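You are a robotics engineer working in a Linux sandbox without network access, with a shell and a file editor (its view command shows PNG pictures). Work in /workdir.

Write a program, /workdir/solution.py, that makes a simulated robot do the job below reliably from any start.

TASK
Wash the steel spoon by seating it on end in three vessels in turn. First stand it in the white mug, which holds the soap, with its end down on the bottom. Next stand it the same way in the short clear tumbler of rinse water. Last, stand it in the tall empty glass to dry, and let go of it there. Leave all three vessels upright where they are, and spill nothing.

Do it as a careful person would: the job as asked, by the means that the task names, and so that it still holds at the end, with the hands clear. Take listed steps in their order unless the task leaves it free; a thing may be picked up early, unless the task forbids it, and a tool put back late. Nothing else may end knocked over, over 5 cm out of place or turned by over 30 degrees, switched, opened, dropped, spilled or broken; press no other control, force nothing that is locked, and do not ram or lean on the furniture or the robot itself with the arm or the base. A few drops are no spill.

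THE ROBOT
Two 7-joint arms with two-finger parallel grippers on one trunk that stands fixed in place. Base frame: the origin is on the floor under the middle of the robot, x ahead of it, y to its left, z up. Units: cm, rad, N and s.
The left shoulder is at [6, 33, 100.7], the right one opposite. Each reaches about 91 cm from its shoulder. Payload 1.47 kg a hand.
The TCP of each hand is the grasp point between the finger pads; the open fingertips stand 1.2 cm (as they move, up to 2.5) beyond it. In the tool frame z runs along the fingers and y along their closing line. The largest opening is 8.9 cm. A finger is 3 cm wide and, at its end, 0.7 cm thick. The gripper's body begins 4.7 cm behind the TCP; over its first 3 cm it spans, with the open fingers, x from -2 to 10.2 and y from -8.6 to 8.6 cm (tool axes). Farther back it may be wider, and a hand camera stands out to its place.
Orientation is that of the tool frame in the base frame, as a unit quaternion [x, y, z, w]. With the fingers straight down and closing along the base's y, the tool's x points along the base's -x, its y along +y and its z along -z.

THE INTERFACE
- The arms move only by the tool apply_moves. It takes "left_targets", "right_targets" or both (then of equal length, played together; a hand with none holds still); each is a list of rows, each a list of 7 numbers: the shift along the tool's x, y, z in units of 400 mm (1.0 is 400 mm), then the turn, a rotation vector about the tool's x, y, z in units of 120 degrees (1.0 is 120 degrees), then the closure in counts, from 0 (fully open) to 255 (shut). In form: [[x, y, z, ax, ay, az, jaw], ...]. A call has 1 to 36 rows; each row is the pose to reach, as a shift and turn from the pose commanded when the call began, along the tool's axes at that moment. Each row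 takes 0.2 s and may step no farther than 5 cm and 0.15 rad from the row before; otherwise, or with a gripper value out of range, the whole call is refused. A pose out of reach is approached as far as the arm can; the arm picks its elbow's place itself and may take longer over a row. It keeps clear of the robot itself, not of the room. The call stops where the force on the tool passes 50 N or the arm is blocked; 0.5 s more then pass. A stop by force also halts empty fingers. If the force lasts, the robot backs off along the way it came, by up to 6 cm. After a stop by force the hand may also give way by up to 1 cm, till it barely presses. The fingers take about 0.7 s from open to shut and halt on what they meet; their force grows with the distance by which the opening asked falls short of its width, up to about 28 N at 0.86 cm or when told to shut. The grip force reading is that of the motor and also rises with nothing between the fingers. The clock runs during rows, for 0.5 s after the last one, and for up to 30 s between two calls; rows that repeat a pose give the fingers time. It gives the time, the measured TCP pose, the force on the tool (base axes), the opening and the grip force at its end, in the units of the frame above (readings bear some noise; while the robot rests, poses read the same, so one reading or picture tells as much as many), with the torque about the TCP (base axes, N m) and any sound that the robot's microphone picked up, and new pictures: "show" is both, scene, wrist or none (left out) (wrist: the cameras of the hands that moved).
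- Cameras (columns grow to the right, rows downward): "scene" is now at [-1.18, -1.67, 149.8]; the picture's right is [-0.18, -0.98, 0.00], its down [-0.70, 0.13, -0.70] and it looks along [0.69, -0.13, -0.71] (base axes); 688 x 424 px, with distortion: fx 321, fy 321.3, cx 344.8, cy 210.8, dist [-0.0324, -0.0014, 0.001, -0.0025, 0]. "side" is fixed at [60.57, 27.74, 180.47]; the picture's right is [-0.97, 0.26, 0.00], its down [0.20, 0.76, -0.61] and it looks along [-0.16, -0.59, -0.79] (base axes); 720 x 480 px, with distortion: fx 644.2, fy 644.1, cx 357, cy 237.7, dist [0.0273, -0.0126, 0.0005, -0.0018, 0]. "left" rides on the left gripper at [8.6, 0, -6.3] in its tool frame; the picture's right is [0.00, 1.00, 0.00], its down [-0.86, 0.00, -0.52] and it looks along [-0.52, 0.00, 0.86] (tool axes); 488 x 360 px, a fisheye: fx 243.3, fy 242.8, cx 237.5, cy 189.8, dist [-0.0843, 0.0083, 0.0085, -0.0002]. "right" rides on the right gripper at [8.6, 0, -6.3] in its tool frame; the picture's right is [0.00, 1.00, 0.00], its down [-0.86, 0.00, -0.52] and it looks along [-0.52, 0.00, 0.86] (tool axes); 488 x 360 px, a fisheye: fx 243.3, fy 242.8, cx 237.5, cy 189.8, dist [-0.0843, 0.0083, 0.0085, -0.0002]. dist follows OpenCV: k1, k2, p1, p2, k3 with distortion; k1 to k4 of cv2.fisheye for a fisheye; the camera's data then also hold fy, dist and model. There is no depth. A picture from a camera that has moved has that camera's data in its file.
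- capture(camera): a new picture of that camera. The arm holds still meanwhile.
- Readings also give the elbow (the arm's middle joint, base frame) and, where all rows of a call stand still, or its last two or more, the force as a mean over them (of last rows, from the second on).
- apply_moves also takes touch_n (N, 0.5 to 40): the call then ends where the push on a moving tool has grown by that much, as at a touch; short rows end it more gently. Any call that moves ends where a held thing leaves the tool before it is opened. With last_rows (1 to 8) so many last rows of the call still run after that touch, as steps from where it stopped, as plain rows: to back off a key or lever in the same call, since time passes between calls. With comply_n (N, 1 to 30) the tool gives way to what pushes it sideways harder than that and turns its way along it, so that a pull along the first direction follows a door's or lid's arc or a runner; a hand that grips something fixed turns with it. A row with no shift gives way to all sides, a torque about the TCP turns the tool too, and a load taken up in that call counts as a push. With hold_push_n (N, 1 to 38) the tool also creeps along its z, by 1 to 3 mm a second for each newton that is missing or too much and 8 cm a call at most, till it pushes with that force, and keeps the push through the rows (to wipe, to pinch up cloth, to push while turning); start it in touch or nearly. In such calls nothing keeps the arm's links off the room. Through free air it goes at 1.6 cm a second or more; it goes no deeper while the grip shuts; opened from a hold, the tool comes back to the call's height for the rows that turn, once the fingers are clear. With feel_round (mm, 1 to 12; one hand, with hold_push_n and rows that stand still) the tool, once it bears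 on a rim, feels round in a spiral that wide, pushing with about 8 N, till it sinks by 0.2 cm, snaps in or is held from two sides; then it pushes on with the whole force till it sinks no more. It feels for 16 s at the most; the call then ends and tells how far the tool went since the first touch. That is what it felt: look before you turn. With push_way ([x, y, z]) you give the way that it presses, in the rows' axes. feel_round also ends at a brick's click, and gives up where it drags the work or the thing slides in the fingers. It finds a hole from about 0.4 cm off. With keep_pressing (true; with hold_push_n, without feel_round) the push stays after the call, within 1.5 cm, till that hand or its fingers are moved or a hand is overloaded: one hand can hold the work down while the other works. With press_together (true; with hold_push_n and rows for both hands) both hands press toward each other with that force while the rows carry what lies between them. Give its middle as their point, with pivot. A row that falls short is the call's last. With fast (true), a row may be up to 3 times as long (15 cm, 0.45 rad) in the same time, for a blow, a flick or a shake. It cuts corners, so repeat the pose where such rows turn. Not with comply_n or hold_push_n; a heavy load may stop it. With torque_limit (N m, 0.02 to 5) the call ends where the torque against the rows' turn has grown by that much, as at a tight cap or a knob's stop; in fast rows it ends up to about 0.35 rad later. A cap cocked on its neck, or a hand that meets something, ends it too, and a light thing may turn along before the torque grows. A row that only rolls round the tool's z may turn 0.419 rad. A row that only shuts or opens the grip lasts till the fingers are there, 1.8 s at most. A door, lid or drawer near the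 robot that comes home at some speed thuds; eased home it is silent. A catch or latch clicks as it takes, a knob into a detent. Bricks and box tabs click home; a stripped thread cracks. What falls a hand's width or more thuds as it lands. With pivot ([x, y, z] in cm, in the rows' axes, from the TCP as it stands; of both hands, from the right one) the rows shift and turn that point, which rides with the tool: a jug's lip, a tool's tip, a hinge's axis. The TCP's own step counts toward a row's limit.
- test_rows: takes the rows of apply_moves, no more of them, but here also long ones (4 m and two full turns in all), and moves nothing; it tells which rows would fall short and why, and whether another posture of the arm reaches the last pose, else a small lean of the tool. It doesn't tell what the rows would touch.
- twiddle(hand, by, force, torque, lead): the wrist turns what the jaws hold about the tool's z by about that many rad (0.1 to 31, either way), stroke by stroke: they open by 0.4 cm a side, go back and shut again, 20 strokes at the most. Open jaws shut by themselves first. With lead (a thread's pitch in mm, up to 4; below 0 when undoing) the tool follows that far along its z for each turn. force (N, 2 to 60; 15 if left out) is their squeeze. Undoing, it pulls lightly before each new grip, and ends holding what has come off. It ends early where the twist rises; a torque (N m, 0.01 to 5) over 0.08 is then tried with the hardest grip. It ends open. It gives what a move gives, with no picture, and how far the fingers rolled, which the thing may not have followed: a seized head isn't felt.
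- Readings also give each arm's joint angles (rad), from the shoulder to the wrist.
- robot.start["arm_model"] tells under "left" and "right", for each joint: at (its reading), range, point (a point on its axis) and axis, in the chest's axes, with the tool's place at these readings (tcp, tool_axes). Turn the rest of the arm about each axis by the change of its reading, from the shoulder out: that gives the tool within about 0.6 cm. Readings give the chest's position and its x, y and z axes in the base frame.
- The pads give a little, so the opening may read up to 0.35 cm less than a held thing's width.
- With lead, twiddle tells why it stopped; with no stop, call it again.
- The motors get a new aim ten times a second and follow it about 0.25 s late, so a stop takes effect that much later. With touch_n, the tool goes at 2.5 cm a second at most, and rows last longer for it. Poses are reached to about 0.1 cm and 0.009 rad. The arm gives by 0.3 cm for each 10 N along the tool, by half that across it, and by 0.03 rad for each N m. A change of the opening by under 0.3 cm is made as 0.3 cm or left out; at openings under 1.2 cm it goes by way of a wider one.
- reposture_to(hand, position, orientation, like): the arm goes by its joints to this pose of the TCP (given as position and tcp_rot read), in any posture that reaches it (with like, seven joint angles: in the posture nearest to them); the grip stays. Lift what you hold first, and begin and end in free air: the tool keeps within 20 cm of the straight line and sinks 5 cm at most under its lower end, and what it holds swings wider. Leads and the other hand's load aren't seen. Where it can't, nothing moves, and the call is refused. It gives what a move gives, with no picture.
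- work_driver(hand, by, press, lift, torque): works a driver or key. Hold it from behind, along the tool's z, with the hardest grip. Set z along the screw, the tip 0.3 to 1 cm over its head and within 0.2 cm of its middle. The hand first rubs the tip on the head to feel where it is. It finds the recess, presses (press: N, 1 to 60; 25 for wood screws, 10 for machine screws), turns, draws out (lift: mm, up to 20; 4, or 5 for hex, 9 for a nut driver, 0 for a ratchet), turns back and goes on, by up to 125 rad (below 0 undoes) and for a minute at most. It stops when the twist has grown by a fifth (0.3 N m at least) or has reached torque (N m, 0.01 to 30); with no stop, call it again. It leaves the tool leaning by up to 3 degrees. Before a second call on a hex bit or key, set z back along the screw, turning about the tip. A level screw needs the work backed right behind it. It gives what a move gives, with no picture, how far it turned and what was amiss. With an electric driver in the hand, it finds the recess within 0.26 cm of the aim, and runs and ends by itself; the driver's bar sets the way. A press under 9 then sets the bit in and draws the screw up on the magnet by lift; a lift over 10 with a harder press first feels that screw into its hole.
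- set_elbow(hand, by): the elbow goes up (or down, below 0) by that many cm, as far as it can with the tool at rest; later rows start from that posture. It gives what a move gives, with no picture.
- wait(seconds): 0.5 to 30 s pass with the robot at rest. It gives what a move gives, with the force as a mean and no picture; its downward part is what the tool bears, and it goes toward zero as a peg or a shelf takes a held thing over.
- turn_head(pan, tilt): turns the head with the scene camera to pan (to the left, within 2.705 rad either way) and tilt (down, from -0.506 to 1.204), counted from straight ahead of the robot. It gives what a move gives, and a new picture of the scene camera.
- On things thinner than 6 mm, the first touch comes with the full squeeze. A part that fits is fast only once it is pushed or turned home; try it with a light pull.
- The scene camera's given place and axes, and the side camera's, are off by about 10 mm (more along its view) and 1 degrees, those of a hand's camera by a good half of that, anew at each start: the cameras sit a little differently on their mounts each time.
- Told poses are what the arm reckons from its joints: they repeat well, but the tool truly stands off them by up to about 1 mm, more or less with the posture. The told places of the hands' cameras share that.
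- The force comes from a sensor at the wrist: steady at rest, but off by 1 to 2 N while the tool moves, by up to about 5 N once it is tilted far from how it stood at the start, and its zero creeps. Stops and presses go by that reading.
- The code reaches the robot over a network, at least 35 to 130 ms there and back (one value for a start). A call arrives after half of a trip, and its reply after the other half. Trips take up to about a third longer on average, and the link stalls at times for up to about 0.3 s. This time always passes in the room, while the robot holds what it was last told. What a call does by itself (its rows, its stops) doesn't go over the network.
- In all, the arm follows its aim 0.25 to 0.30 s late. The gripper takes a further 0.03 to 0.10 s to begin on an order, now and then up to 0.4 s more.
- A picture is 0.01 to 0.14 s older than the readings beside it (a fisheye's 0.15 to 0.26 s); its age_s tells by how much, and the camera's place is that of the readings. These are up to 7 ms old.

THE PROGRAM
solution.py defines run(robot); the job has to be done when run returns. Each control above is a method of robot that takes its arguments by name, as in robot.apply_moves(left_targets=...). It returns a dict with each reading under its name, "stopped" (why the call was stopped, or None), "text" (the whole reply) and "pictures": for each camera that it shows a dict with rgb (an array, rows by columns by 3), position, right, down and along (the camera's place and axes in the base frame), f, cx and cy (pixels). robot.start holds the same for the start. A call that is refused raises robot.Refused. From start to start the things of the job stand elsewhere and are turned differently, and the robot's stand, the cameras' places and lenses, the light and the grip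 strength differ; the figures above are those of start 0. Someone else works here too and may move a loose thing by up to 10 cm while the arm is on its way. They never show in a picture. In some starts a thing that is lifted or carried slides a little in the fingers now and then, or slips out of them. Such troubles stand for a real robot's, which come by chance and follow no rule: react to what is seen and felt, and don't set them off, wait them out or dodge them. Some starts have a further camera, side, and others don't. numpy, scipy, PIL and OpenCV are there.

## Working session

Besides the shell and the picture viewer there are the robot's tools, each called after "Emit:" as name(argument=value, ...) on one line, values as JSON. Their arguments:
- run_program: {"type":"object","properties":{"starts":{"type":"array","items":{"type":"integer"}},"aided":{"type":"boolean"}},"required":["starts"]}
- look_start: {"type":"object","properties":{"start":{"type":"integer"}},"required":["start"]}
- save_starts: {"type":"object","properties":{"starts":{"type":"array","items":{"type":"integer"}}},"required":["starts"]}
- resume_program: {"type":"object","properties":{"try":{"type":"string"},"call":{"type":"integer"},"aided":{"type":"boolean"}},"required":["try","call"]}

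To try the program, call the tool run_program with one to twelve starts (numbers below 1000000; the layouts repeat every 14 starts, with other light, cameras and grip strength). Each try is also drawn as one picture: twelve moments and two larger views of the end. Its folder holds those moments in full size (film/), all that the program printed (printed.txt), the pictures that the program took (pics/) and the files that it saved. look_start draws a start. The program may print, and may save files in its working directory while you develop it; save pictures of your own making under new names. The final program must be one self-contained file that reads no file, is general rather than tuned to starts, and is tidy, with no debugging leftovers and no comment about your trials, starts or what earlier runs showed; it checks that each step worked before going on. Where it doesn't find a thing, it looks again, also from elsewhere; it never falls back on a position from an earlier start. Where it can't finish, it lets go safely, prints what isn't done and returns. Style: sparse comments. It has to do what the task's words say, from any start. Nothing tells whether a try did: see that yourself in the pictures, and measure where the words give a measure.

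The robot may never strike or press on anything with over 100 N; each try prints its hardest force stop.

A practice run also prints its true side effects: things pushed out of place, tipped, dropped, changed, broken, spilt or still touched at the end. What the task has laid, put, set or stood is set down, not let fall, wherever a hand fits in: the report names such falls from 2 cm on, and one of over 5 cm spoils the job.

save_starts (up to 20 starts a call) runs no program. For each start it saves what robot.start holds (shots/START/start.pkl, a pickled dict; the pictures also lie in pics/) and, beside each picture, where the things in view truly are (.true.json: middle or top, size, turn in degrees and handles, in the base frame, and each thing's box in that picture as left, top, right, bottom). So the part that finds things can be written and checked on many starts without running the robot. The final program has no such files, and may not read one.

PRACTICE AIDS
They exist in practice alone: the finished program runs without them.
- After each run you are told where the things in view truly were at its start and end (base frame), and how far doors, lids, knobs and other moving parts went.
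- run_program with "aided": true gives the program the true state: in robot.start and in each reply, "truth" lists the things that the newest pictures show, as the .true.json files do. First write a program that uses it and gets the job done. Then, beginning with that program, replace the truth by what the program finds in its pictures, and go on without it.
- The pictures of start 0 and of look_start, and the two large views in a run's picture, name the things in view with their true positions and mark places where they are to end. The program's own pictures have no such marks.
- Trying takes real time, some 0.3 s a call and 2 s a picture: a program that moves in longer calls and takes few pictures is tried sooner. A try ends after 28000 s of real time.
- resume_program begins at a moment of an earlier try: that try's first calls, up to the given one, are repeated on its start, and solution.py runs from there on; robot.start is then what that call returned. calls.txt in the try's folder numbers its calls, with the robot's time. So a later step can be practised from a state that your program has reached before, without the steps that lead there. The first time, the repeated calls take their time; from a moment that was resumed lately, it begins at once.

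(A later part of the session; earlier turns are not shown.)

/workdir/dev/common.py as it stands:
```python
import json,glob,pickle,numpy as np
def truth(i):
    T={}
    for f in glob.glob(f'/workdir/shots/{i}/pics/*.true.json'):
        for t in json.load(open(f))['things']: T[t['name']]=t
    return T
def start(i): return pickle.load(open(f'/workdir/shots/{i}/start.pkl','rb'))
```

View /workdir/dev/m0.png

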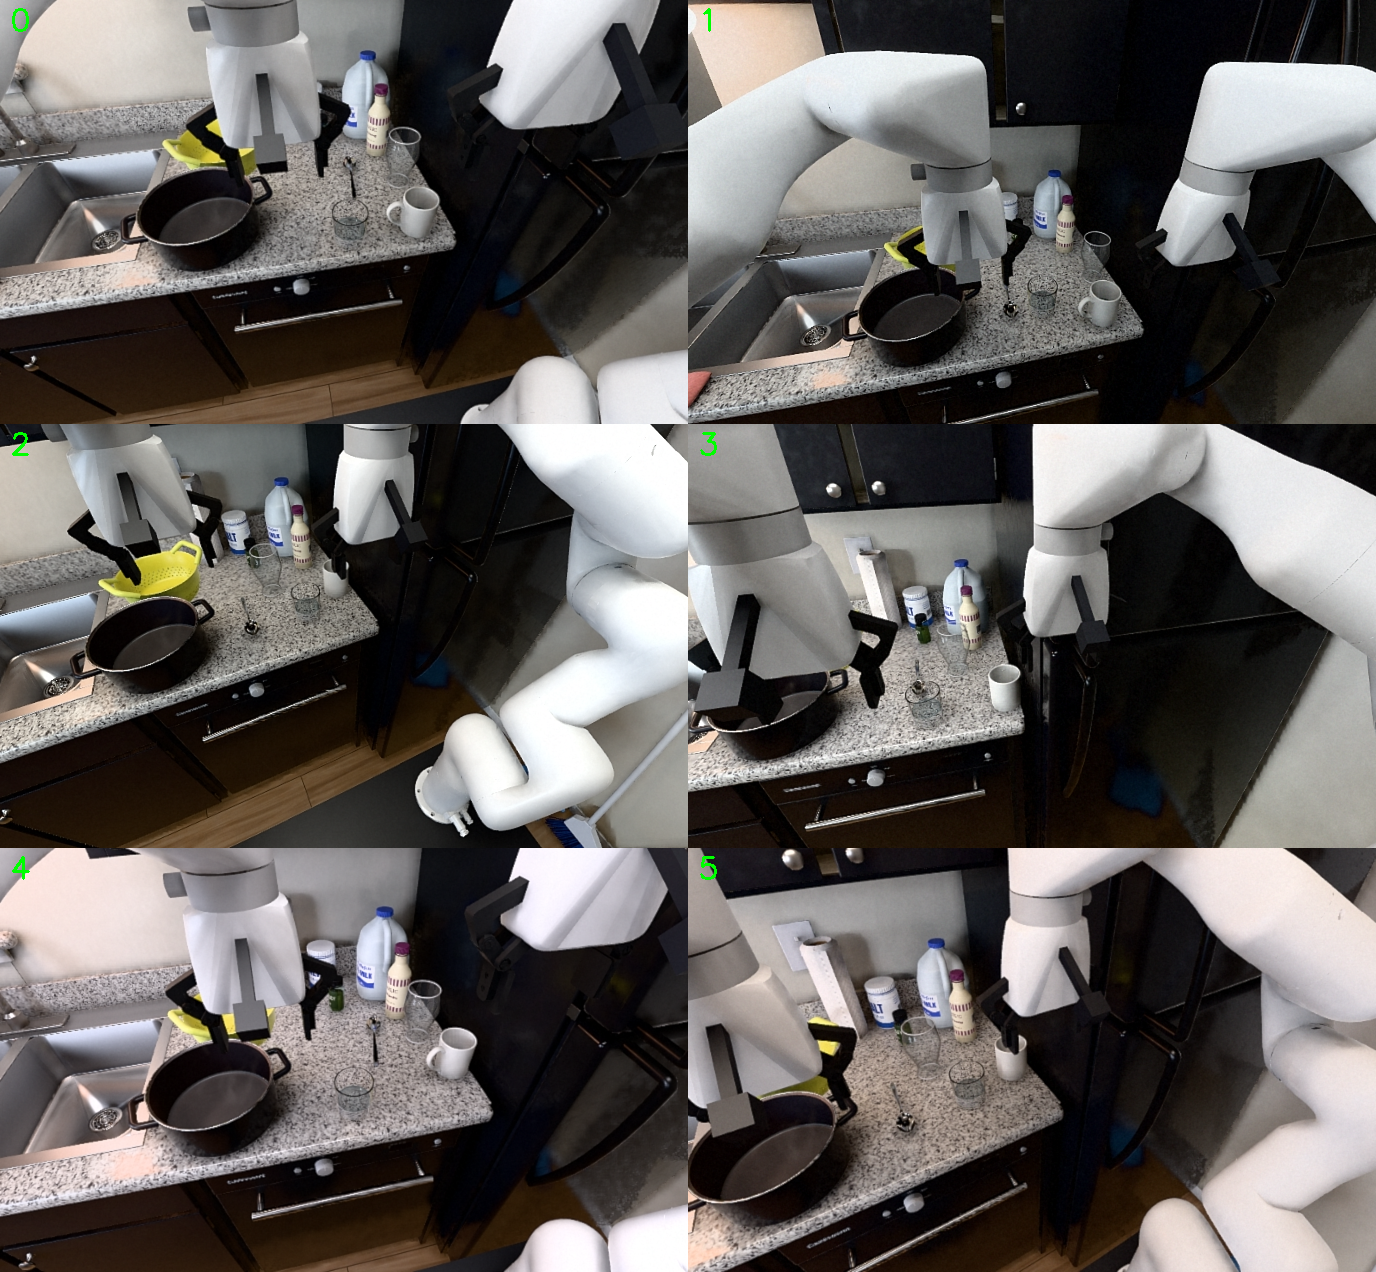

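View /workdir/dev/m1.png

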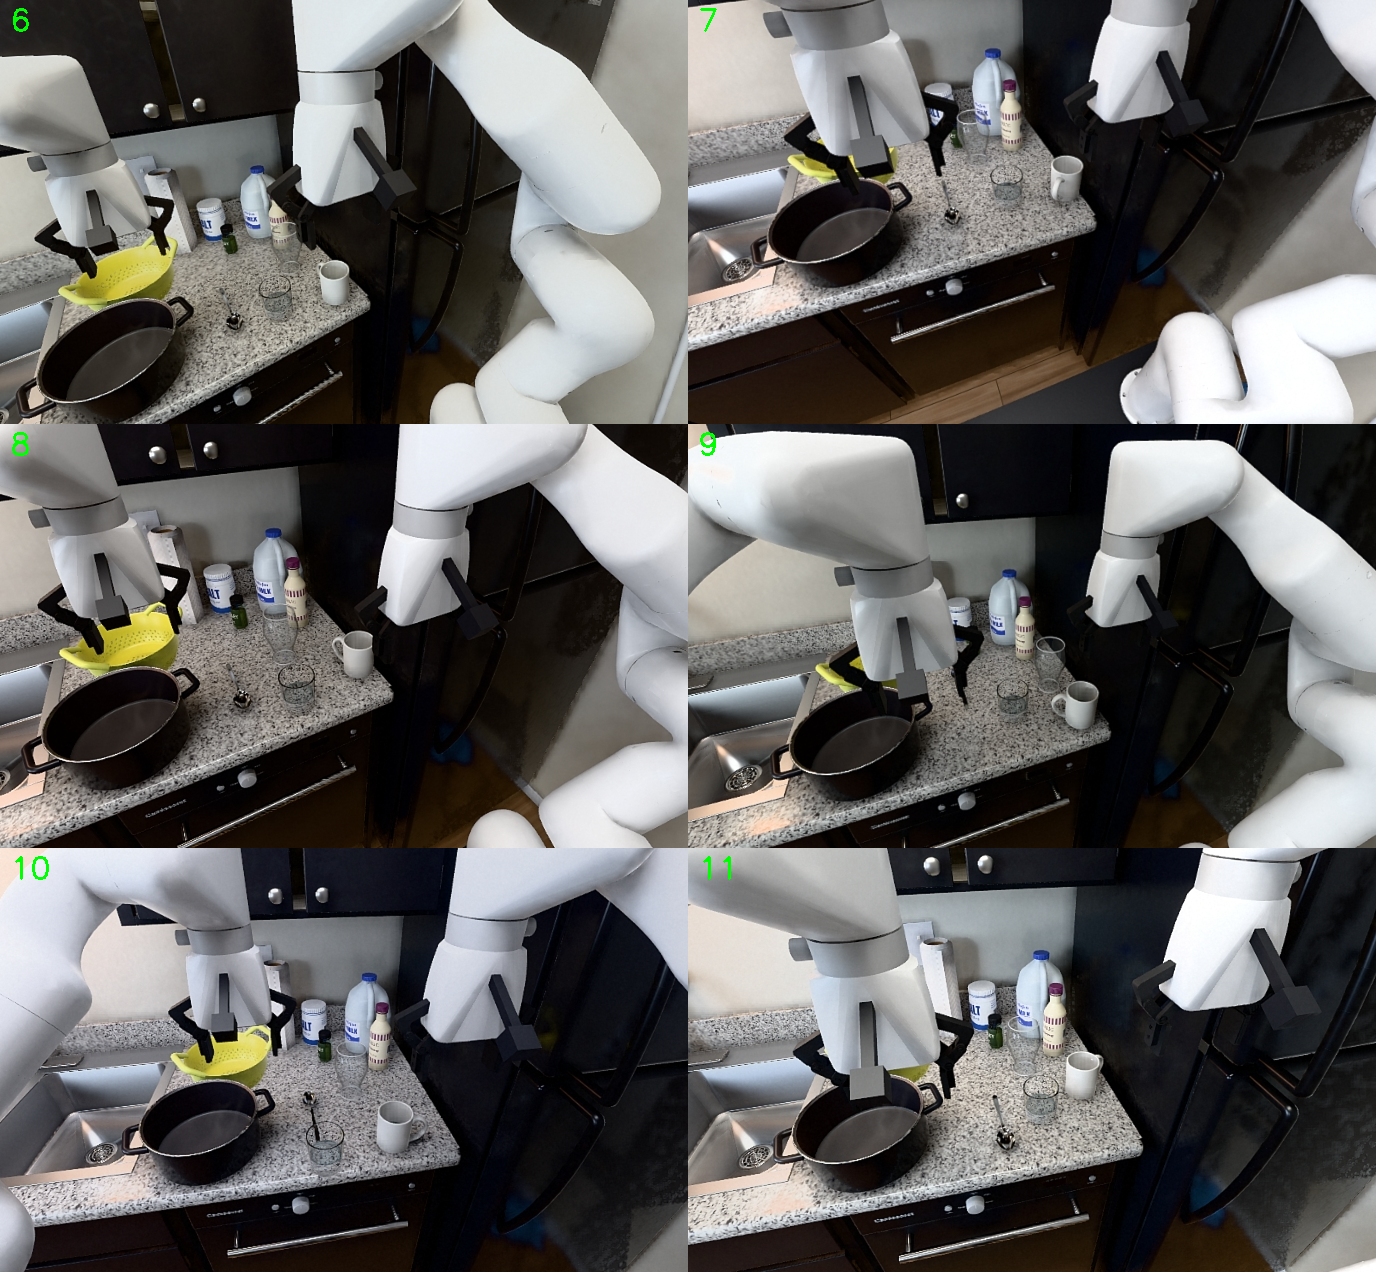

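View /workdir/dev/m2.png

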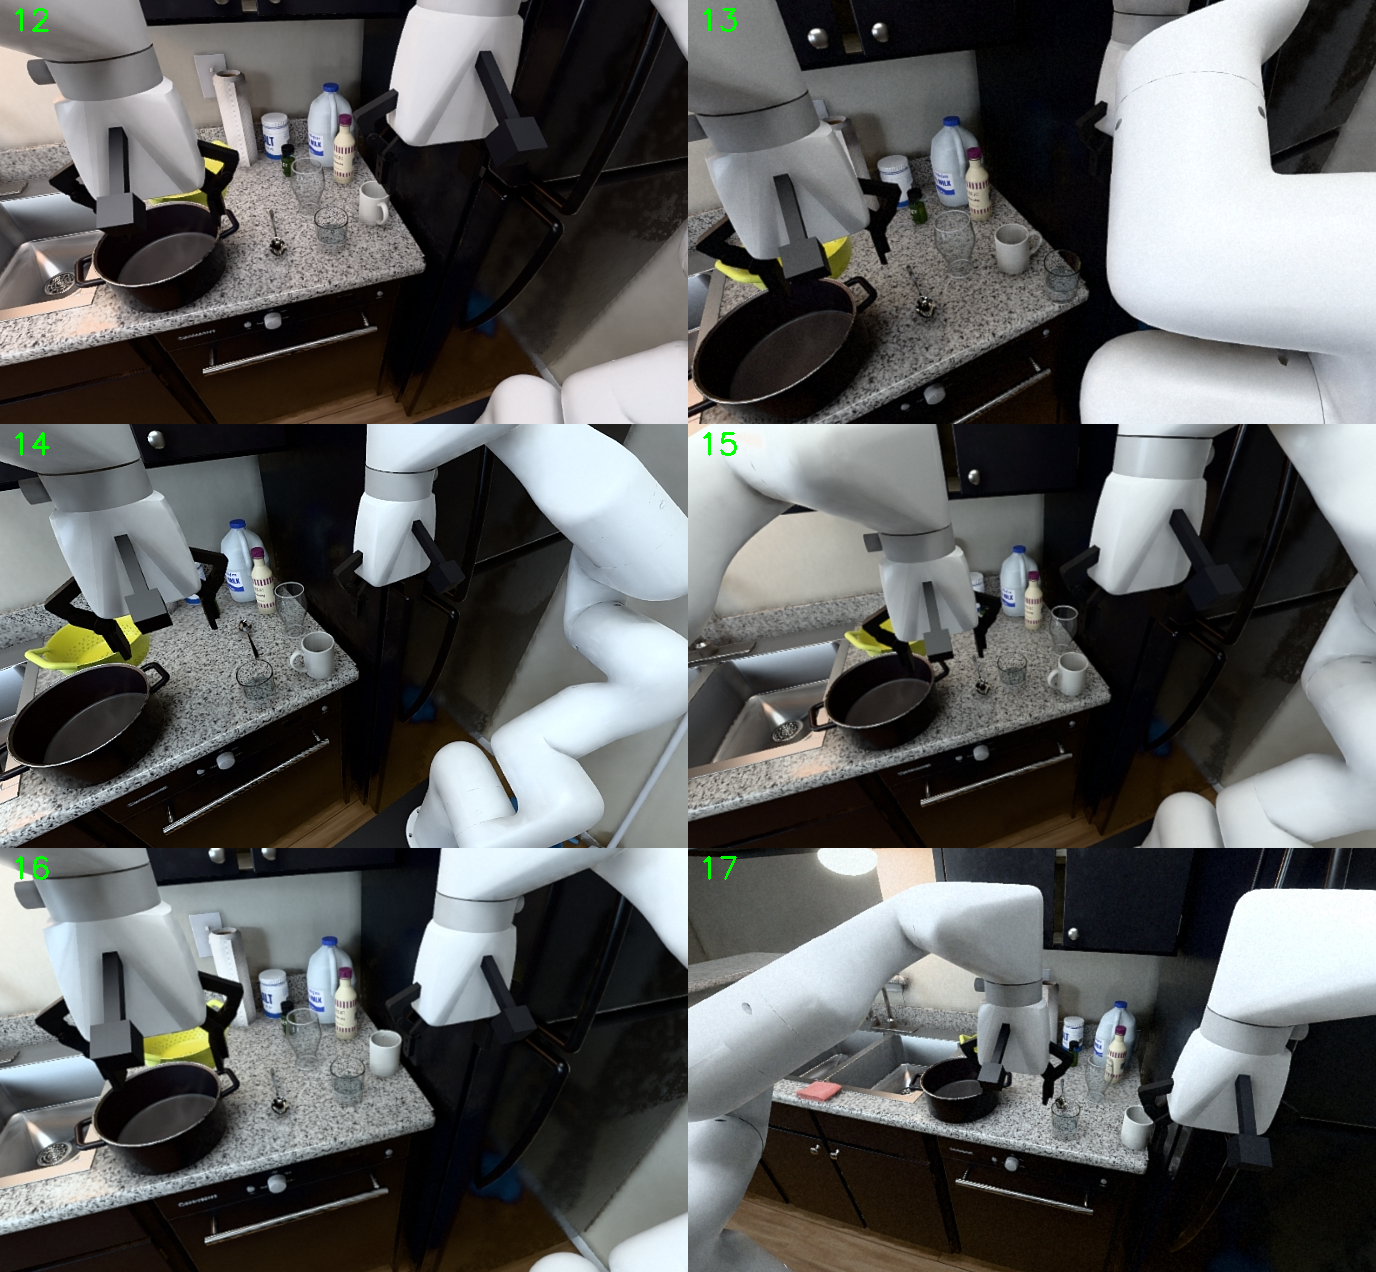

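```bash
cd /workdir/dev; python3 -c "
import numpy,os; print(os.listdir(os.path.dirname(os.path.dirname(numpy.__file__))))
from common import *
import cv2
ims=[cv2.putText(np.ascontiguousarray(cv2.resize(start(i)['pictures']['side']['rgb'][:,:,::-1],(720,480))),str(i),(10,30),0,1,(0,255,0),2) for i in (1,2,3,5)]
cv2.imwrite('m0.png',np.vstack([np.hstack(ims[j:j+2]) for j in (0,2)]))
for i in range(20):
    P=start(i)['pictures']
    print(i,[(c,p['rgb'].shape[:2],p['f'],p.get('model')) for c,p in P.items() if c!='right'],P['scene']['position'],P['side']['position'])
"
```

```text
['numpy.libs', 'mujoco', 'glfw', 'absl', 'numpy', 'mujoco.libs', 'pyopengl-3.1.10.dist-info', 'scipy', 'scipy-1.16.1.dist-info', 'pillow-12.3.0.dist-info', 'fsspec-2024.12.0.dist-info', 'fsspec', 'numpy-2.3.5.dist-info', 'importlib_resources', 'absl_py-2.2.2.dist-info', 'etils', 'glfw-2.10.0.dist-info', 'OpenGL', 'zipp', 'mujoco-3.10.0.dist-info', '__pycache__', 'PIL', 'pillow.libs', 'etils-1.12.0.dist-info', 'typing_extensions-4.15.0.dist-info', 'typing_extensions.py', 'importlib_resources-6.4.4.dist-info', 'zipp-3.21.0.dist-info', 'scipy.libs']
0 [('scene', (424, 688), 321.0, 'radial'), ('left', (360, 488), 243.3, 'fisheye'), ('side', (480, 720), 644.2, 'radial')] [ -1.18  -1.67 149.8 ] [ 60.57  27.74 180.47]
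1 [('scene', (424, 688), 287.3, 'radial'), ('left', (360, 488), 243.3, 'fisheye'), ('side', (480, 720), 578.3, 'radial')] [-6.0000e-02 -2.3400e+00  1.5261e+02] [ 43.39  48.68 153.1 ]
2 [('scene', (424, 688), 290.4, 'radial'), ('left', (360, 488), 243.3, 'fisheye'), ('side', (480, 720), 555.7, 'radial')] [ -2.03  -3.78 149.53] [ 73.09  39.23 165.96]
3 [('scene', (424, 688), 325.2, 'radial'), ('left', (360, 488), 243.3, 'fisheye'), ('side', (480, 720), 593.3, 'radial')] [ -0.19  -2.3  152.16] [ 74.06  58.14 178.14]
4 [('scene', (424, 688), 342.0, 'radial'), ('left', (360, 488), 243.3, 'fisheye'), ('side', (480, 720), 612.4, 'radial')] [ -1.07  -2.   150.1 ] [ 49.84  47.99 153.28]
5 [('scene', (424, 688), 340.8, 'radial'), ('left', (360, 488), 243.3, 'fisheye'), ('side', (480, 720), 574.3, 'radial')] [ -1.77  -4.83 150.78] [ 62.34  30.23 175.71]
6 [('scene', (424, 688), 296.2, 'radial'), ('left', (360, 488), 243.3, 'fisheye'), ('side', (480, 720), 561.2, 'radial')] [ -1.5   -5.89 152.41] [ 62.79  40.33 165.06]
7 [('scene', (424, 688), 314.7, 'radial'), ('left', (360, 488), 243.3, 'fisheye'), ('side', (480, 720), 569.7, 'radial')] [ -1.59  -3.43 149.95] [ 54.1   30.63 173.85]
8 [('scene', (424, 688), 357.3, 'radial'), ('left', (360, 488), 243.3, 'fisheye'), ('side', (480, 720), 548.8, 'radial')] [ -1.09  -4.57 151.32] [ 78.49  41.5  158.24]
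9 [('scene', (424, 688), 315.1, 'radial'), ('left', (360, 488), 243.3, 'fisheye'), ('side', (480, 720), 528.0, 'radial')] [ -0.63  -3.64 152.08] [ 70.82  40.28 167.24]
10 [('scene', (424, 688), 337.8, 'radial'), ('left', (360, 488), 243.3, 'fisheye'), ('side', (480, 720), 573.0, 'radial')] [ -0.26  -1.82 151.7 ] [ 68.63  50.52 156.92]
11 [('scene', (424, 688), 350.3, 'radial'), ('left', (360, 488), 243.3, 'fisheye'), ('side', (480, 720), 644.2, 'radial')] [ -0.48  -2.22 151.34] [ 62.36  27.48 176.66]
12 [('scene', (424, 688), 320.5, 'radial'), ('left', (360, 488), 243.3, 'fisheye'), ('side', (480, 720), 562.7, 'radial')] [ -0.96  -2.72 150.61] [ 71.57  47.24 157.57]
13 [('scene', (424, 688), 340.3, 'radial'), ('left', (360, 488), 243.3, 'fisheye'), ('side', (480, 720), 619.5, 'radial')] [ -1.63  -4.99 151.23] [ 38.95  36.69 171.48]
14 [('scene', (424, 688), 309.9, 'radial'), ('left', (360, 488), 243.3, 'fisheye'), ('side', (480, 720), 589.6, 'radial')] [ -2.2   -5.37 150.62] [ 73.3   39.4  164.53]
15 [('scene', (424, 688), 286.0, 'radial'), ('left', (360, 488), 243.3, 'fisheye'), ('side', (480, 720), 545.6, 'radial')] [ -0.79  -3.22 151.3 ] [ 39.68  48.78 155.15]
16 [('scene', (424, 688), 355.7, 'radial'), ('left', (360, 488), 243.3, 'fisheye'), ('side', (480, 720), 606.0, 'radial')] [ -0.76  -2.67 150.98] [ 55.24  51.86 158.53]
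17 [('scene', (424, 688), 300.2, 'radial'), ('left', (360, 488), 243.3, 'fisheye'), ('side', (480, 720), 644.2, 'radial')] [ -0.19   2.71 152.51] [ 55.04  67.63 168.8 ]
18 [('scene', (424, 688), 347.3, 'radial'), ('left', (360, 488), 243.3, 'fisheye'), ('side', (480, 720), 610.1, 'radial')] [ -1.82  -3.81 149.85] [ 65.6   35.94 167.36]
19 [('scene', (424, 688), 351.9, 'radial'), ('left', (360, 488), 243.3, 'fisheye'), ('side', (480, 720), 542.5, 'radial')] [ -0.27  -0.62 151.29] [ 75.22  43.01 158.26]
```

View /workdir/dev/m0.png

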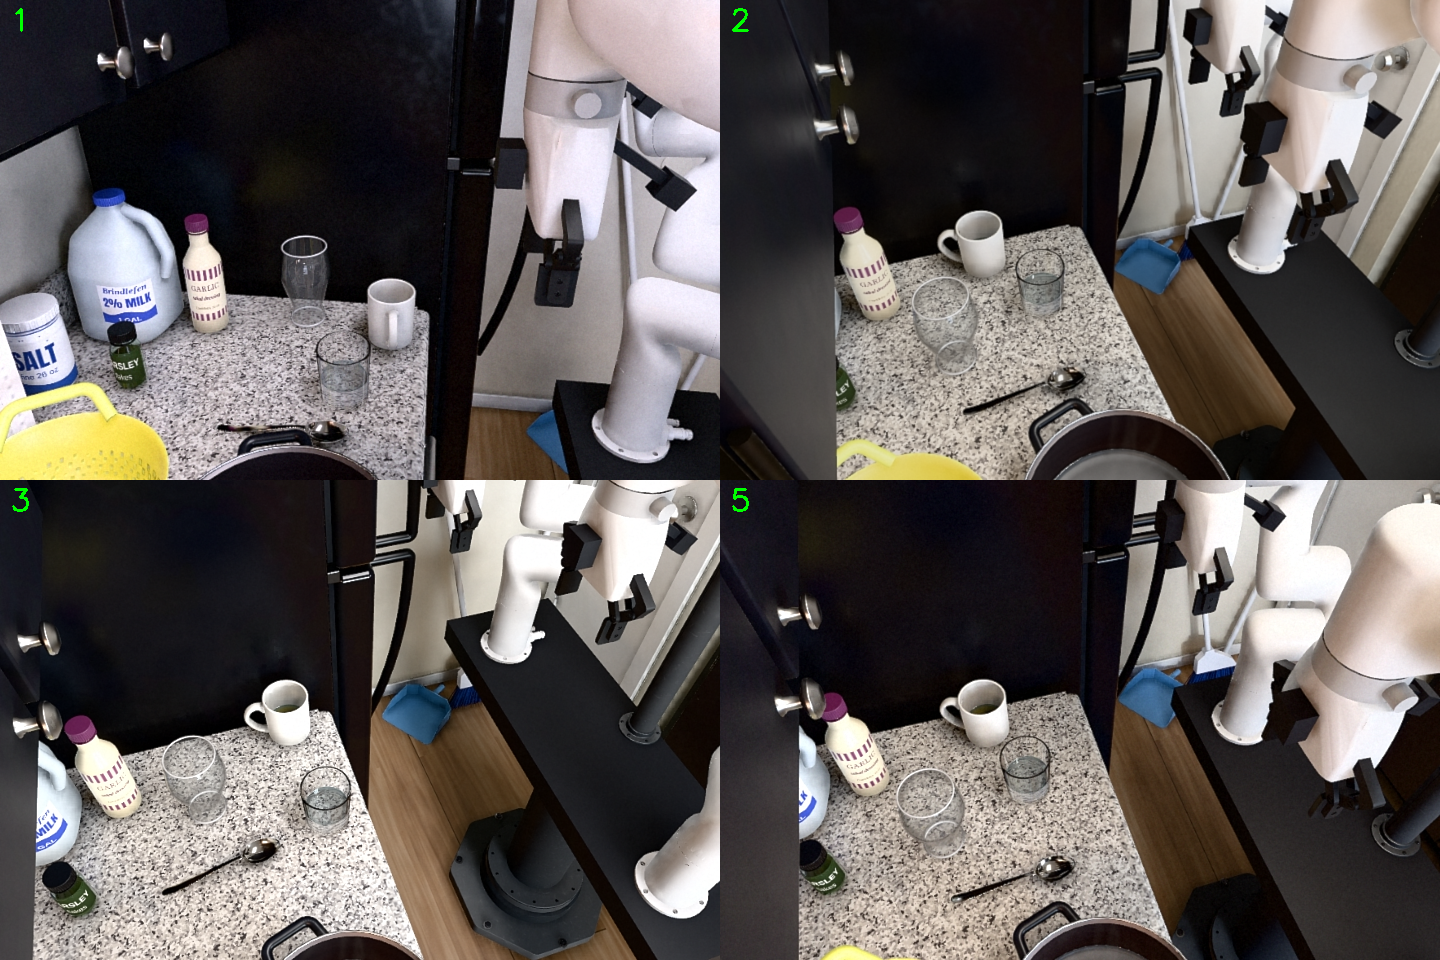

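```bash
cd /workdir/dev; cat >> common.py <<'E'
import cv2
def project(p,X):
    X=np.asarray(X,float)
    R=np.array([p['right'],p['down'],p['along']]); c=(X-np.array(p['position']))@R.T
    d=p['dist']
    if p['model']=='fisheye':
        r=np.hypot(c[...,0],c[...,1])+1e-9; t=np.arctan2(r,c[...,2]); t2=t*t
        s=t*(1+t2*(d[0]+t2*(d[1]+t2*(d[2]+t2*d[3]))))/r
        x,y=c[...,0]*s,c[...,1]*s
    else:
        z=np.maximum(c[...,2],1e-3); a,b=c[...,0]/z,c[...,1]/z; r2=np.minimum(a*a+b*b,3)
        k=1+r2*(d[0]+r2*(d[1]+r2*d[4]))
        x=a*k+2*d[2]*a*b+d[3]*(r2+2*a*a); y=b*k+d[2]*(r2+2*b*b)+2*d[3]*a*b
    return np.stack([x*p['f']+p['cx'],y*p['fy']+p['cy']],-1)
def ray(p,uv):
    K=np.array([[p['f'],0,p['cx']],[0,p['fy'],p['cy']],[0,0,1.]]); uv=np.array(uv,float).reshape(-1,1,2)
    n=(cv2.fisheye.undistortPoints(uv,K,np.array(p['dist'],float)) if p['model']=='fisheye' else cv2.undistortPoints(uv,K,np.array(p['dist'],float))).reshape(-1,2)
    d=np.c_[n,np.ones(len(n))]@np.array([p['right'],p['down'],p['along']]); return d/np.linalg.norm(d,axis=1,keepdims=True)
def onplane(p,uv,z,ax=2):
    d=ray(p,uv); o=np.array(p['position']); return o+d*((z-o[ax])/d[:,ax])[:,None]
OFF={0:(0,0),1:(0,-5),2:(5,0),3:(15,20),4:(-5,-5),5:(0,0),6:(0,-5),7:(0,0),8:(5,-5),9:(0,-5),10:(5,0),11:(0,0),12:(0,0),13:(-5,-5)}
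def off(i): return np.array([*OFF[i%14],0.])
def rect(p,z,x0,x1,y0,y1,s):
    xs=np.arange(x1,x0,-s); ys=np.arange(y1,y0,-s)
    X=np.stack([*np.meshgrid(xs,ys,indexing='ij'),np.full((len(xs),len(ys)),z)],-1)
    uv=project(p,X).astype(np.float32)
    return cv2.remap(p['rgb'],uv[...,0],uv[...,1],cv2.INTER_CUBIC)
def tri(obs):
    A=np.zeros((3,3));b=np.zeros(3);L=[]
    for i,c,uv in obs:
        p=start(i)['pictures'][c]; d=ray(p,uv)[0]; o=p['position']-off(i); M=np.eye(3)-np.outer(d,d); A+=M;b+=M@o;L.append((M,o))
    X=np.linalg.solve(A,b); return X.round(1),[round(float(np.linalg.norm(M@(X-o))),1) for M,o in L]
E
python3 -c "
from common import *
ims=[]
for i,c in ((2,'scene'),(3,'scene'),(6,'scene'),(8,'left'),(10,'left'),(3,'side')):
    o=off(i); im=np.ascontiguousarray(rect(start(i)['pictures'][c],91.5,25+o[0],115+o[0],-50+o[1],40+o[1],0.2)[:,:,::-1])
    for x in range(30,115,10): cv2.line(im,(0,int((115-x)*5)),(450,int((115-x)*5)),(0,255,0),1); cv2.putText(im,str(x),(0,int((115-x)*5)),0,.4,(0,0,255))
    for y in range(-40,40,10): cv2.line(im,(int((40-y)*5),0),(int((40-y)*5),450),(0,255,0),1); cv2.putText(im,str(y),(int((40-y)*5),445),0,.4,(0,0,255))
    ims.append(im)
cv2.imwrite('m0.png',np.vstack([np.hstack(ims[:3]),np.hstack(ims[3:])]))
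print('knob R',tri([(1,'side',(163,46)),(1,'scene',(333,108)),(3,'scene',(191,64)),(6,'scene',(199,105)),(8,'scene',(210,26)),(10,'scene',(321,47)),(5,'side',(90,131)),(2,'side',(124,68))]))
print('knob L',tri([(1,'side',(121,64)),(3,'scene',(146,66)),(6,'scene',(151,110)),(8,'scene',(157,30)),(10,'scene',(275,48)),(5,'side',(88,234)),(2,'side',(128,125))]))
print('dressing top',tri([(1,'side',(196,219)),(1,'scene',(379,197)),(3,'scene',(279,164)),(0,'scene',(381,87)),(10,'scene',(383,157)),(5,'side',(114,220))]))
print('milk top',tri([(1,'side',(110,193)),(1,'scene',(367,172)),(3,'scene',(274,138)),(0,'scene',(368,53)),(10,'scene',(369,127))]))
print('parsley top',tri([(1,'side',(122,328)),(3,'scene',(234,190)),(10,'scene',(324,185)),(3,'side',(57,394))]))
print('fridge handle mid',tri([(0,'scene',(604,207)),(0,'side',(468,84)),(3,'side',(410,75)),(2,'side',(436,72)),(7,'scene',(533,174)),(12,'scene',(560,226))]))
for i,uv in ((3,(305,78)),(1,(392,125)),(10,(402,68)),(10,(120,76)),(6,(290,113)),(11,(425,36))):
    print(i,onplane(start(i)['pictures']['scene'],uv,71+off(i)[0],0)-off(i))
print(onplane(start(1)['pictures']['side'],[(500,20),(492,170),(465,450),(0,160),(230,52)],-41-5,1)-off(1))
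print(onplane(start(0)['pictures']['side'],[(432,10),(425,110),(415,280)],-41,1))
"
```

```text
knob R (array([ 72.9, -10.3, 141.8]), [1.7, 1.4, 4.6, 2.3, 0.7, 1.3, 1.4, 1.4])
knob L (array([ 73.1,  -0.5, 141.8]), [1.3, 4.5, 2.7, 0.9, 1.4, 1.0, 1.4])
dressing top (array([ 80. , -26.7, 112.2]), [1.5, 1.3, 3.3, 0.1, 2.4, 1.9])
milk top (array([ 93. , -25.7, 116.1]), [2.0, 1.7, 2.8, 0.6, 2.1])
parsley top (array([ 87. ,  -9.8, 101.1]), [1.8, 2.0, 2.9, 1.5])
fridge handle mid (array([ 23.9, -44.7, 117.8]), [0.2, 0.8, 2.2, 1.0, 2.2, 0.4])
3 [[ 71.         -31.98961786 138.42565093]]
1 [[ 71.         -26.36852907 136.21052323]]
10 [[ 71.         -28.88081799 136.2727699 ]]
10 [[ 71.          29.31009316 137.10213384]]
6 [[ 71.         -33.12442426 136.84556748]]
11 [[ 71.         -35.16511532 138.77263648]]
[[ 35.31163664 -41.         142.61173902]
 [ 33.97937258 -41.         118.82595824]
 [ 33.0866303  -41.          53.77542349]
 [125.35099355 -41.         115.87638169]
 [ 78.06233269 -41.         136.95438918]]
[[ 32.17885291 -41.         133.19648133]
 [ 31.65428012 -41.         116.52175047]
 [ 29.80970888 -41.          70.87978923]]
```

View /workdir/dev/m0.png

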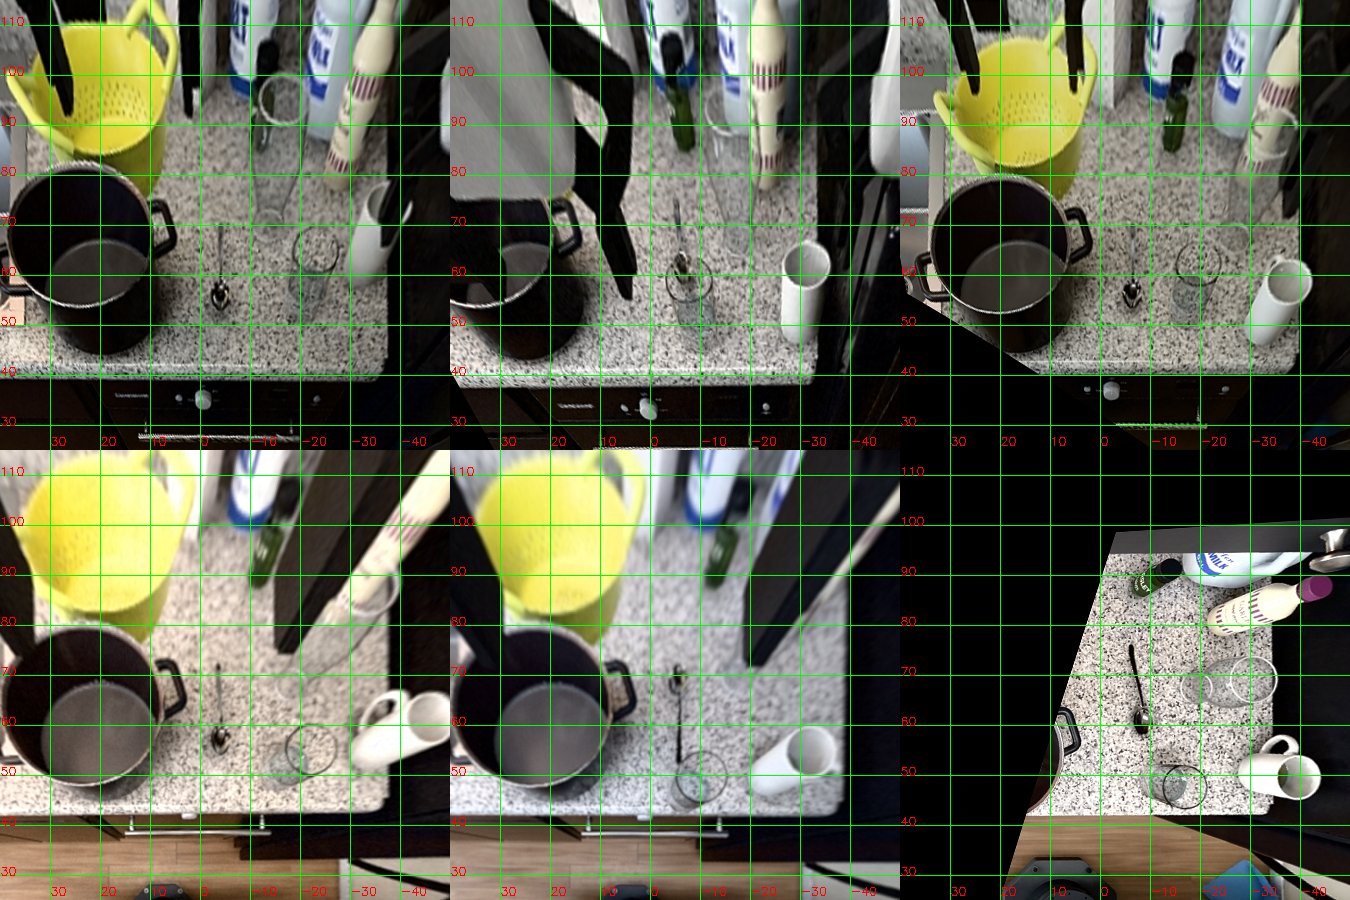

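```bash
cd /workdir/dev; sed -i 's/3:(15,20)/3:(15,25)/' common.py
cat > base.py <<'E'
import pickle, time
import numpy as np, cv2
from scipy.spatial.transform import Rotation as Rot
from scipy.optimize import least_squares
def unit(v):
    v=np.asarray(v,float); return v/np.linalg.norm(v)
def frame(z,x):
    z=unit(z); x=np.asarray(x,float); x=unit(x-z*(x@z)); return np.column_stack([x,np.cross(z,x),z])
class Kin:
    def __init__(s,st,side):
        m=st['arm_model'][side]; C=np.array(st['chest axes']).T; o=np.array(st['chest position'])
        s.at=np.array(m['at']); s.pt=np.array(m['point'])@C.T+o; s.ax=np.array(m['axis'])@C.T; s.ax/=np.linalg.norm(s.ax,axis=1)[:,None]
        s.tcp=C@m['tcp']+o; s.R=C@np.array(m['tool_axes']).T; s.lim=np.array(m['range'])
    def links(s,q):
        R=np.eye(3);t=np.zeros(3);out=[]
        Q=Rot.from_rotvec(s.ax*(np.array(q)-s.at)[:,None]).as_matrix()
        for i in range(7):
            t=t+R@(s.pt[i]-Q[i]@s.pt[i]);R=R@Q[i];out.append((R,t))
        return out
    def fk(s,q):
        R,t=s.links(q)[-1]; return R@s.tcp+t,R@s.R
class Bot:
    def __init__(s,robot):
        s.r=robot; s.last=robot.start; s.log=[]; s.jaw={}; s.cmd={}
        for h in ('left','right'):
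            s.cmd[h]=s.pose(h); s.jaw[h]=0 if s.last[h+'_finger_gap']>8 else 255
        s.keep('start',robot.start)
    def keep(s,tag,r):
        s.log.append((tag,r))
        if 'left_position' in r or 'right_position' in r: s.last={**s.last,**r}
        return r
    def pose(s,h): return np.array(s.last[h+'_position']),Rot.from_quat(s.last[h+'_tcp_rot']).as_matrix()
    def say(s,h,tag=''):
        r=s.last; print(tag,h,r['time'],r[h+'_position'],'q',r[h+'_joint angles'],'F',r[h+'_wrist_force'],'T',r[h+'_ft_torque'],'gap',r[h+'_finger_gap'],r[h+'_grasp_force'],r['stopped'])
    def move(s,h,p=None,R=None,jaw=None,step=3,turn=.12,hold=0,tag='',**k):
        p0,R0=s.cmd[h]; p=p0 if p is None else np.array(p,float); R=R0 if R is None else R
        if jaw is not None: s.jaw[h]=jaw
        d=R0.T@(p-p0); w=Rot.from_matrix(R0.T@R).as_rotvec()
        n=min(36-hold,int(max(1,np.ceil(np.linalg.norm(d)/step),np.ceil(np.linalg.norm(w)/turn))))
        rows=[[*map(float,d*f/40),*map(float,w*f/np.radians(120)),s.jaw[h]] for f in [*(np.arange(1,n+1)/n)]+[1]*hold]
        r=s.keep(tag,s.r.apply_moves(**{h+'_targets':rows},**k))
        s.cmd[h]=(p,R)
        if r['stopped'] or np.linalg.norm(s.pose(h)[0]-p)>.6: s.cmd[h]=s.pose(h); print(r['text'])
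        s.say(h,tag); return r
    def cap(s,c,tag=''): return s.keep(tag,s.r.capture(camera=c))
    def repost(s,h,p,R,like=None,tag=''):
        k={} if like is None else {'like':[float(x) for x in like]}
        r=s.keep(tag,s.r.reposture_to(hand=h,position=[float(x) for x in p],orientation=Rot.from_matrix(R).as_quat().tolist(),**k)); s.cmd[h]=s.pose(h); s.say(h,tag); return r
    def save(s): pickle.dump(s.log,open('log.pkl','wb'))
E
cat > e1.py <<'E'
def run(robot):
    b=Bot(robot)
    try:
        import os; print(os.getcwd(), os.cpu_count())
        print(robot.start.get('truth'))
        print(b.keep('head',robot.turn_head(pan=-0.2,tilt=0.55))['text'])
        D=frame([0,0,-1],[-1,0,0])
        print(b.move('left',[30,35,128],D,tag='away')['text'])
        print(b.cap('scene','bg')['text']); b.cap('side','bg')
        b.move('left',[50,-8,114],D,jaw=175,tag='mid')
        for a in range(0,271,30):
            b.move('left',None,Rot.from_euler('z',a,degrees=True).as_matrix()@D,tag='roll',show='both',hold=2)
            if 'side' not in b.last['pictures']: b.cap('side','roll')
        for j in (0,100,150,200,225,255): b.move('left',jaw=j,tag='jaw%d'%j)
        b.move('left',jaw=0)
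        b.move('left',[50,-8,120],Rot.from_euler('z',140,degrees=True).as_matrix()@D)
        b.move('left',[50,-8,120],D)
        for p in ([55,-5,118],[52,-18,118]):
            b.move('left',p,D,tag='look',show='wrist',hold=2)
        print(robot.test_rows(left_targets=[[-0.2,0,0,0,0,0,0],[-0.6,0,0,0,0,0,0]]))
        K=Kin(robot.start,'left'); q=np.array(robot.start['left_joint angles'])+[-.6,.1,.5,.1,.3,-.2,1]
        print(q,K.fk(q)); print(b.repost('left',*K.fk(q),like=q)['text'])
        for i in range(3): b.move('left',b.cmd['left'][0]+[1,0,0],hold=5)
    finally: b.save()
E
cat base.py e1.py > ../solution.py
python3 -c "
from common import *; from base import *
for h in ('left','right'):
    K=Kin(start(0),h)
    for i,(R,t) in enumerate(K.links(np.zeros(7))): print((R@K.pt[i]+t).round(2),(R@K.ax[i]).round(3))
    print(*[x.round(2) for x in K.fk(np.zeros(7))])
    for i in range(20): print(start(i)[h+'_joint angles'])
"
```

```text
[  6.02  33.   100.71] [ 0.  0. -1.]
[  6.02  33.   100.71] [ 0.  1. -0.]
[  6.02  33.   130.01] [ 0.  0. -1.]
[ 11.27  33.   130.01] [0. 1. 0.]
[  3.52  33.   164.26] [ 0.  0. -1.]
[  3.52  33.   164.26] [0. 1. 0.]
[ -4.08  33.   173.97] [ 0.  0. -1.]
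[ -4.08  32.99 188.95] [[-1. -0. -0.]
 [ 0. -1. -0.]
 [-0. -0.  1.]]
[0.735, 0.033, 0.182, 1.138, -0.007, 1.97, -2.229]
[0.815, 0.03, 0.096, 1.141, -0.003, 1.97, -2.232]
[0.637, 0.208, 0.126, 0.82, -0.03, 2.114, -2.4]
[0.744, -0.264, -0.021, 1.318, -0.007, 2.089, -2.421]
[0.813, 0.005, 0.084, 1.171, 0.0, 1.965, -2.246]
[0.578, -0.162, 0.195, 1.353, 0.033, 1.948, -2.36]
[0.579, 0.515, 0.15, 0.422, -0.093, 2.208, -2.485]
[0.787, -0.024, 0.091, 1.206, 0.002, 1.96, -2.262]
[0.592, 0.543, 0.143, 0.374, -0.094, 2.225, -2.485]
[0.895, 0.066, 0.031, 1.096, -0.003, 1.979, -2.215]
[0.435, 0.349, 0.286, 0.71, -0.112, 2.093, -2.492]
[0.696, -0.131, 0.113, 1.321, 0.014, 1.948, -2.325]
[0.693, -0.201, 0.08, 1.393, 0.017, 1.948, -2.365]
[0.838, 0.017, 0.065, 1.159, -0.005, 1.967, -2.243]
[0.864, 0.183, 0.093, 0.853, -0.019, 2.107, -2.199]
[0.841, 0.101, 0.112, 1.054, -0.01, 1.988, -2.194]
[0.721, -0.079, 0.07, 1.122, 0.005, 2.096, -2.347]
[1.339, -0.295, -0.578, 1.415, -0.171, 1.967, -2.429]
[0.656, 0.311, 0.169, 0.665, -0.063, 2.169, -2.358]
[0.531, 0.058, 0.185, 1.11, -0.01, 1.976, -2.431]
[  6.   -33.   100.71] [0. 0. 1.]
[  6.   -33.   100.71] [ 0.  1. -0.]
[  6.   -33.   130.01] [-0. -0.  1.]
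[ 11.25 -33.   130.  ] [ 0.  1. -0.]
[  3.49 -33.   164.25] [-0.  0.  1.]
[  3.49 -33.   164.25] [ 0.  1. -0.]
[ -4.11 -32.99 173.95] [0. 0. 1.]
[ -4.11 -32.99 188.93] [[-1. -0.  0.]
 [ 0. -1.  0.]
 [ 0.  0.  1.]]
[1.023, -0.571, -0.18, 1.431, -0.127, 2.269, -2.349]
[1.086, -0.782, -0.321, 1.719, -0.272, 2.161, -2.44]
[1.333, -0.588, -0.487, 1.595, -0.297, 2.058, -2.365]
[1.056, -0.236, -0.387, 1.405, -0.096, 1.951, -2.499]
[1.012, -0.48, -0.18, 1.218, -0.12, 2.391, -2.377]
[1.299, -0.614, -0.461, 1.614, -0.297, 2.07, -2.374]
[0.998, -0.435, -0.192, 1.246, -0.108, 2.314, -2.391]
[1.077, -0.674, -0.351, 1.677, -0.25, 2.093, -2.47]
[1.241, -0.763, -0.38, 1.689, -0.312, 2.155, -2.358]
[1.438, -0.723, -0.6, 1.559, -0.468, 2.159, -2.449]
[1.365, -0.463, -0.534, 1.419, -0.267, 2.114, -2.405]
[1.126, -0.565, -0.372, 1.414, -0.251, 2.244, -2.491]
[0.977, -0.454, -0.183, 1.367, -0.101, 2.22, -2.389]
[-1.227, -0.627, 0.417, 1.464, 0.309, 2.241, 2.454]
[1.15, -0.789, -0.339, 1.712, -0.29, 2.169, -2.402]
[1.019, -0.504, -0.182, 1.295, -0.12, 2.337, -2.368]
[1.246, -0.623, -0.435, 1.63, -0.284, 2.068, -2.395]
[0.7, -0.291, 0.033, 1.478, 0.01, 1.955, -2.407]
[1.124, -0.613, -0.363, 1.494, -0.258, 2.213, -2.473]
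[1.152, -0.593, -0.38, 1.485, -0.26, 2.201, -2.464]
```

Emit:
run_program(starts=[9], aided=true)

```text
start 9: the program ran to its end; ended at 51 s after 41 calls; force stops 0; side effects: none; picture: runs/002_start9/film.png
truly, at the start (base frame, cm): spoon middle [71.7, -9.7, 92.4], turned 0.0 degrees; mug middle [49.5, -34.9, 96.2], turned 72.0 degrees; tumbler middle [56.2, -20.8, 96.1], turned -136.0 degrees; tall glass middle [63.5, -34.1, 99.0], turned 121.0 degrees; black pot middle [55.6, 14.5, 96.8], turned -163.0 degrees
truly, at the end (base frame, cm): spoon middle [71.7, -9.7, 92.4], turned 0.0 degrees; mug middle [49.5, -34.9, 96.2], turned 72.0 degrees; tumbler middle [56.2, -20.8, 96.1], turned -136.0 degrees; tall glass middle [63.5, -34.1, 99.0], turned 121.0 degrees; black pot middle [55.6, 14.5, 96.8], turned -163.0 degrees; dishwasher program dial middle [44.5, -5.0, 79.5], turned to 0.0 degrees (shut 0.0, open 240.0); dishwasher power button middle [45.4, 1.0, 78.9], slid to -0.0 (shut 0.0, open 0.2)
truly, parts that move: dishwasher program dial turns from 0 (shut) to 240 (open) degrees: 0 at the start, 0 to 0 on the way, 0 at the end; dishwasher power button slides from 0 (shut) to 2 (open) mm: -0 at the start, -0 to -0 on the way, -0 at the end; dishwasher start button slides from 0 (shut) to 2 (open) mm: -0 at the start, -0 to -0 on the way, -0 at the end
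: 'colander', 'centre': [80.3, 11.5, 98.5], 'size': [22.8, 28.1, 14.0], 'yaw': -148.0, 'tilt': 0, 'foot_top_z': [91.5, 105.5], 'handles': [[73.5, 22.4, 104.3], [87.1, 0.6, 104.3]]}, {'name': 'lid', 'centre': [81.2, -33.0, 111.7], 'size': [3.6, 3.6, 1.8], 'yaw': -158.0, 'tilt': 0, 'foot_top_z': [110.8, 112.6]}, {'name': 'lid', 'centre': [88.0, -17.0, 100.9], 'size': [3.9, 3.9, 1.5], 'yaw': 180.0, 'tilt': 0, 'foot_top_z': [100.1, 101.6]}, {'name': 'dressing bottle', 'centre': [81.2, -33.0, 101.9], 'size': [6.2, 6.2, 20.8], 'yaw': -158.0, 'tilt': 0, 'foot_top_z': [91.5, 112.3]}, {'name': 'parsley jar', 'centre': [88.0, -17.0, 96.4], 'size': [4.6, 4.6, 9.8], 'yaw': 180.0, 'tilt': 0, 'foot_top_z': [91.5, 101.3]}, {'name': 'dishwasher start button', 'centre': [45.4, -33.0, 78.9], 'handles': [[45.2, -33.0, 78.9]], 'moves': 'slides', 'axis': [1.0, 0.0, 0.0], 'now': -0.0, 'shut_open': [0.0, 0.2]}], 'pictures': {}}
[ 0.295  0.166  0.531  1.196  0.297  1.779 -1.215] (array([ 35.11414821,  -6.67657698, 121.52247743]), array([[-0.45712557, -0.8511389 , -0.25806788],
       [-0.81596815,  0.51679073, -0.2590826 ],
       [ 0.35388232,  0.09214212, -0.93074026]]))
 left 45.5 [35.13, -6.7, 121.48] q [0.354, 0.166, 0.463, 1.189, 0.305, 1.787, -1.218] F [-0.1, 0.0, -0.2] T [0.01, -0.01, 0.01] gap 8.88 0.0 None
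time: 45.5
left_position: [35.13, -6.7, 121.48]
left_tcp_rot: [-0.49, 0.852, -0.047, -0.178]
left_wrist_force: [-0.1, 0.0, -0.2]
left_ft_torque: [0.01, -0.01, 0.01]
left_finger_gap: 8.88
left_grasp_force: 0.0
left_joint angles: [0.354, 0.166, 0.463, 1.189, 0.305, 1.787, -1.218]
left_elbow: [14.09, 27.5, 128.79]
right_position: [33.9, -31.51, 125.65]
right_tcp_rot: [0.001, 1.0, 0.0, 0.0]
right_wrist_force: [-0.1, 0.1, 0.2]
right_ft_torque: [-0.01, -0.02, -0.01]
right_finger_gap: 8.88
right_grasp_force: 0.1
right_joint angles: [1.438, -0.723, -0.6, 1.559, -0.466, 2.159, -2.449]
right_elbow: [6.8, -49.4, 125.5]
chest position: [0.01, 0.01, 100.72]
chest axes: [[1.0, 0.0, 0.0], [0.0, 1.0, 0.0], [0.0, 0.0, 1.0]]
head pan, tilt: [-0.202, 0.548]
 left 47.3 [36.08, -6.66, 121.5] q [0.356, 0.197, 0.461, 1.15, 0.293, 1.798, -1.222] F [-0.6, 0.0, -0.2] T [-0.01, -0.07, 0.03] gap 8.88 0.0 None
 left 49.1 [37.09, -6.66, 121.52] q [0.36, 0.234, 0.459, 1.103, 0.278, 1.812, -1.222] F [-0.4, 0.1, 0.0] T [-0.01, -0.05, 0.03] gap 8.88 0.1 None
 left 50.9 [38.11, -6.7, 121.48] q [0.365, 0.272, 0.457, 1.052, 0.262, 1.827, -1.222] F [-0.4, 0.0, -0.1] T [0.0, -0.05, 0.02] gap 8.88 0.1 None
```

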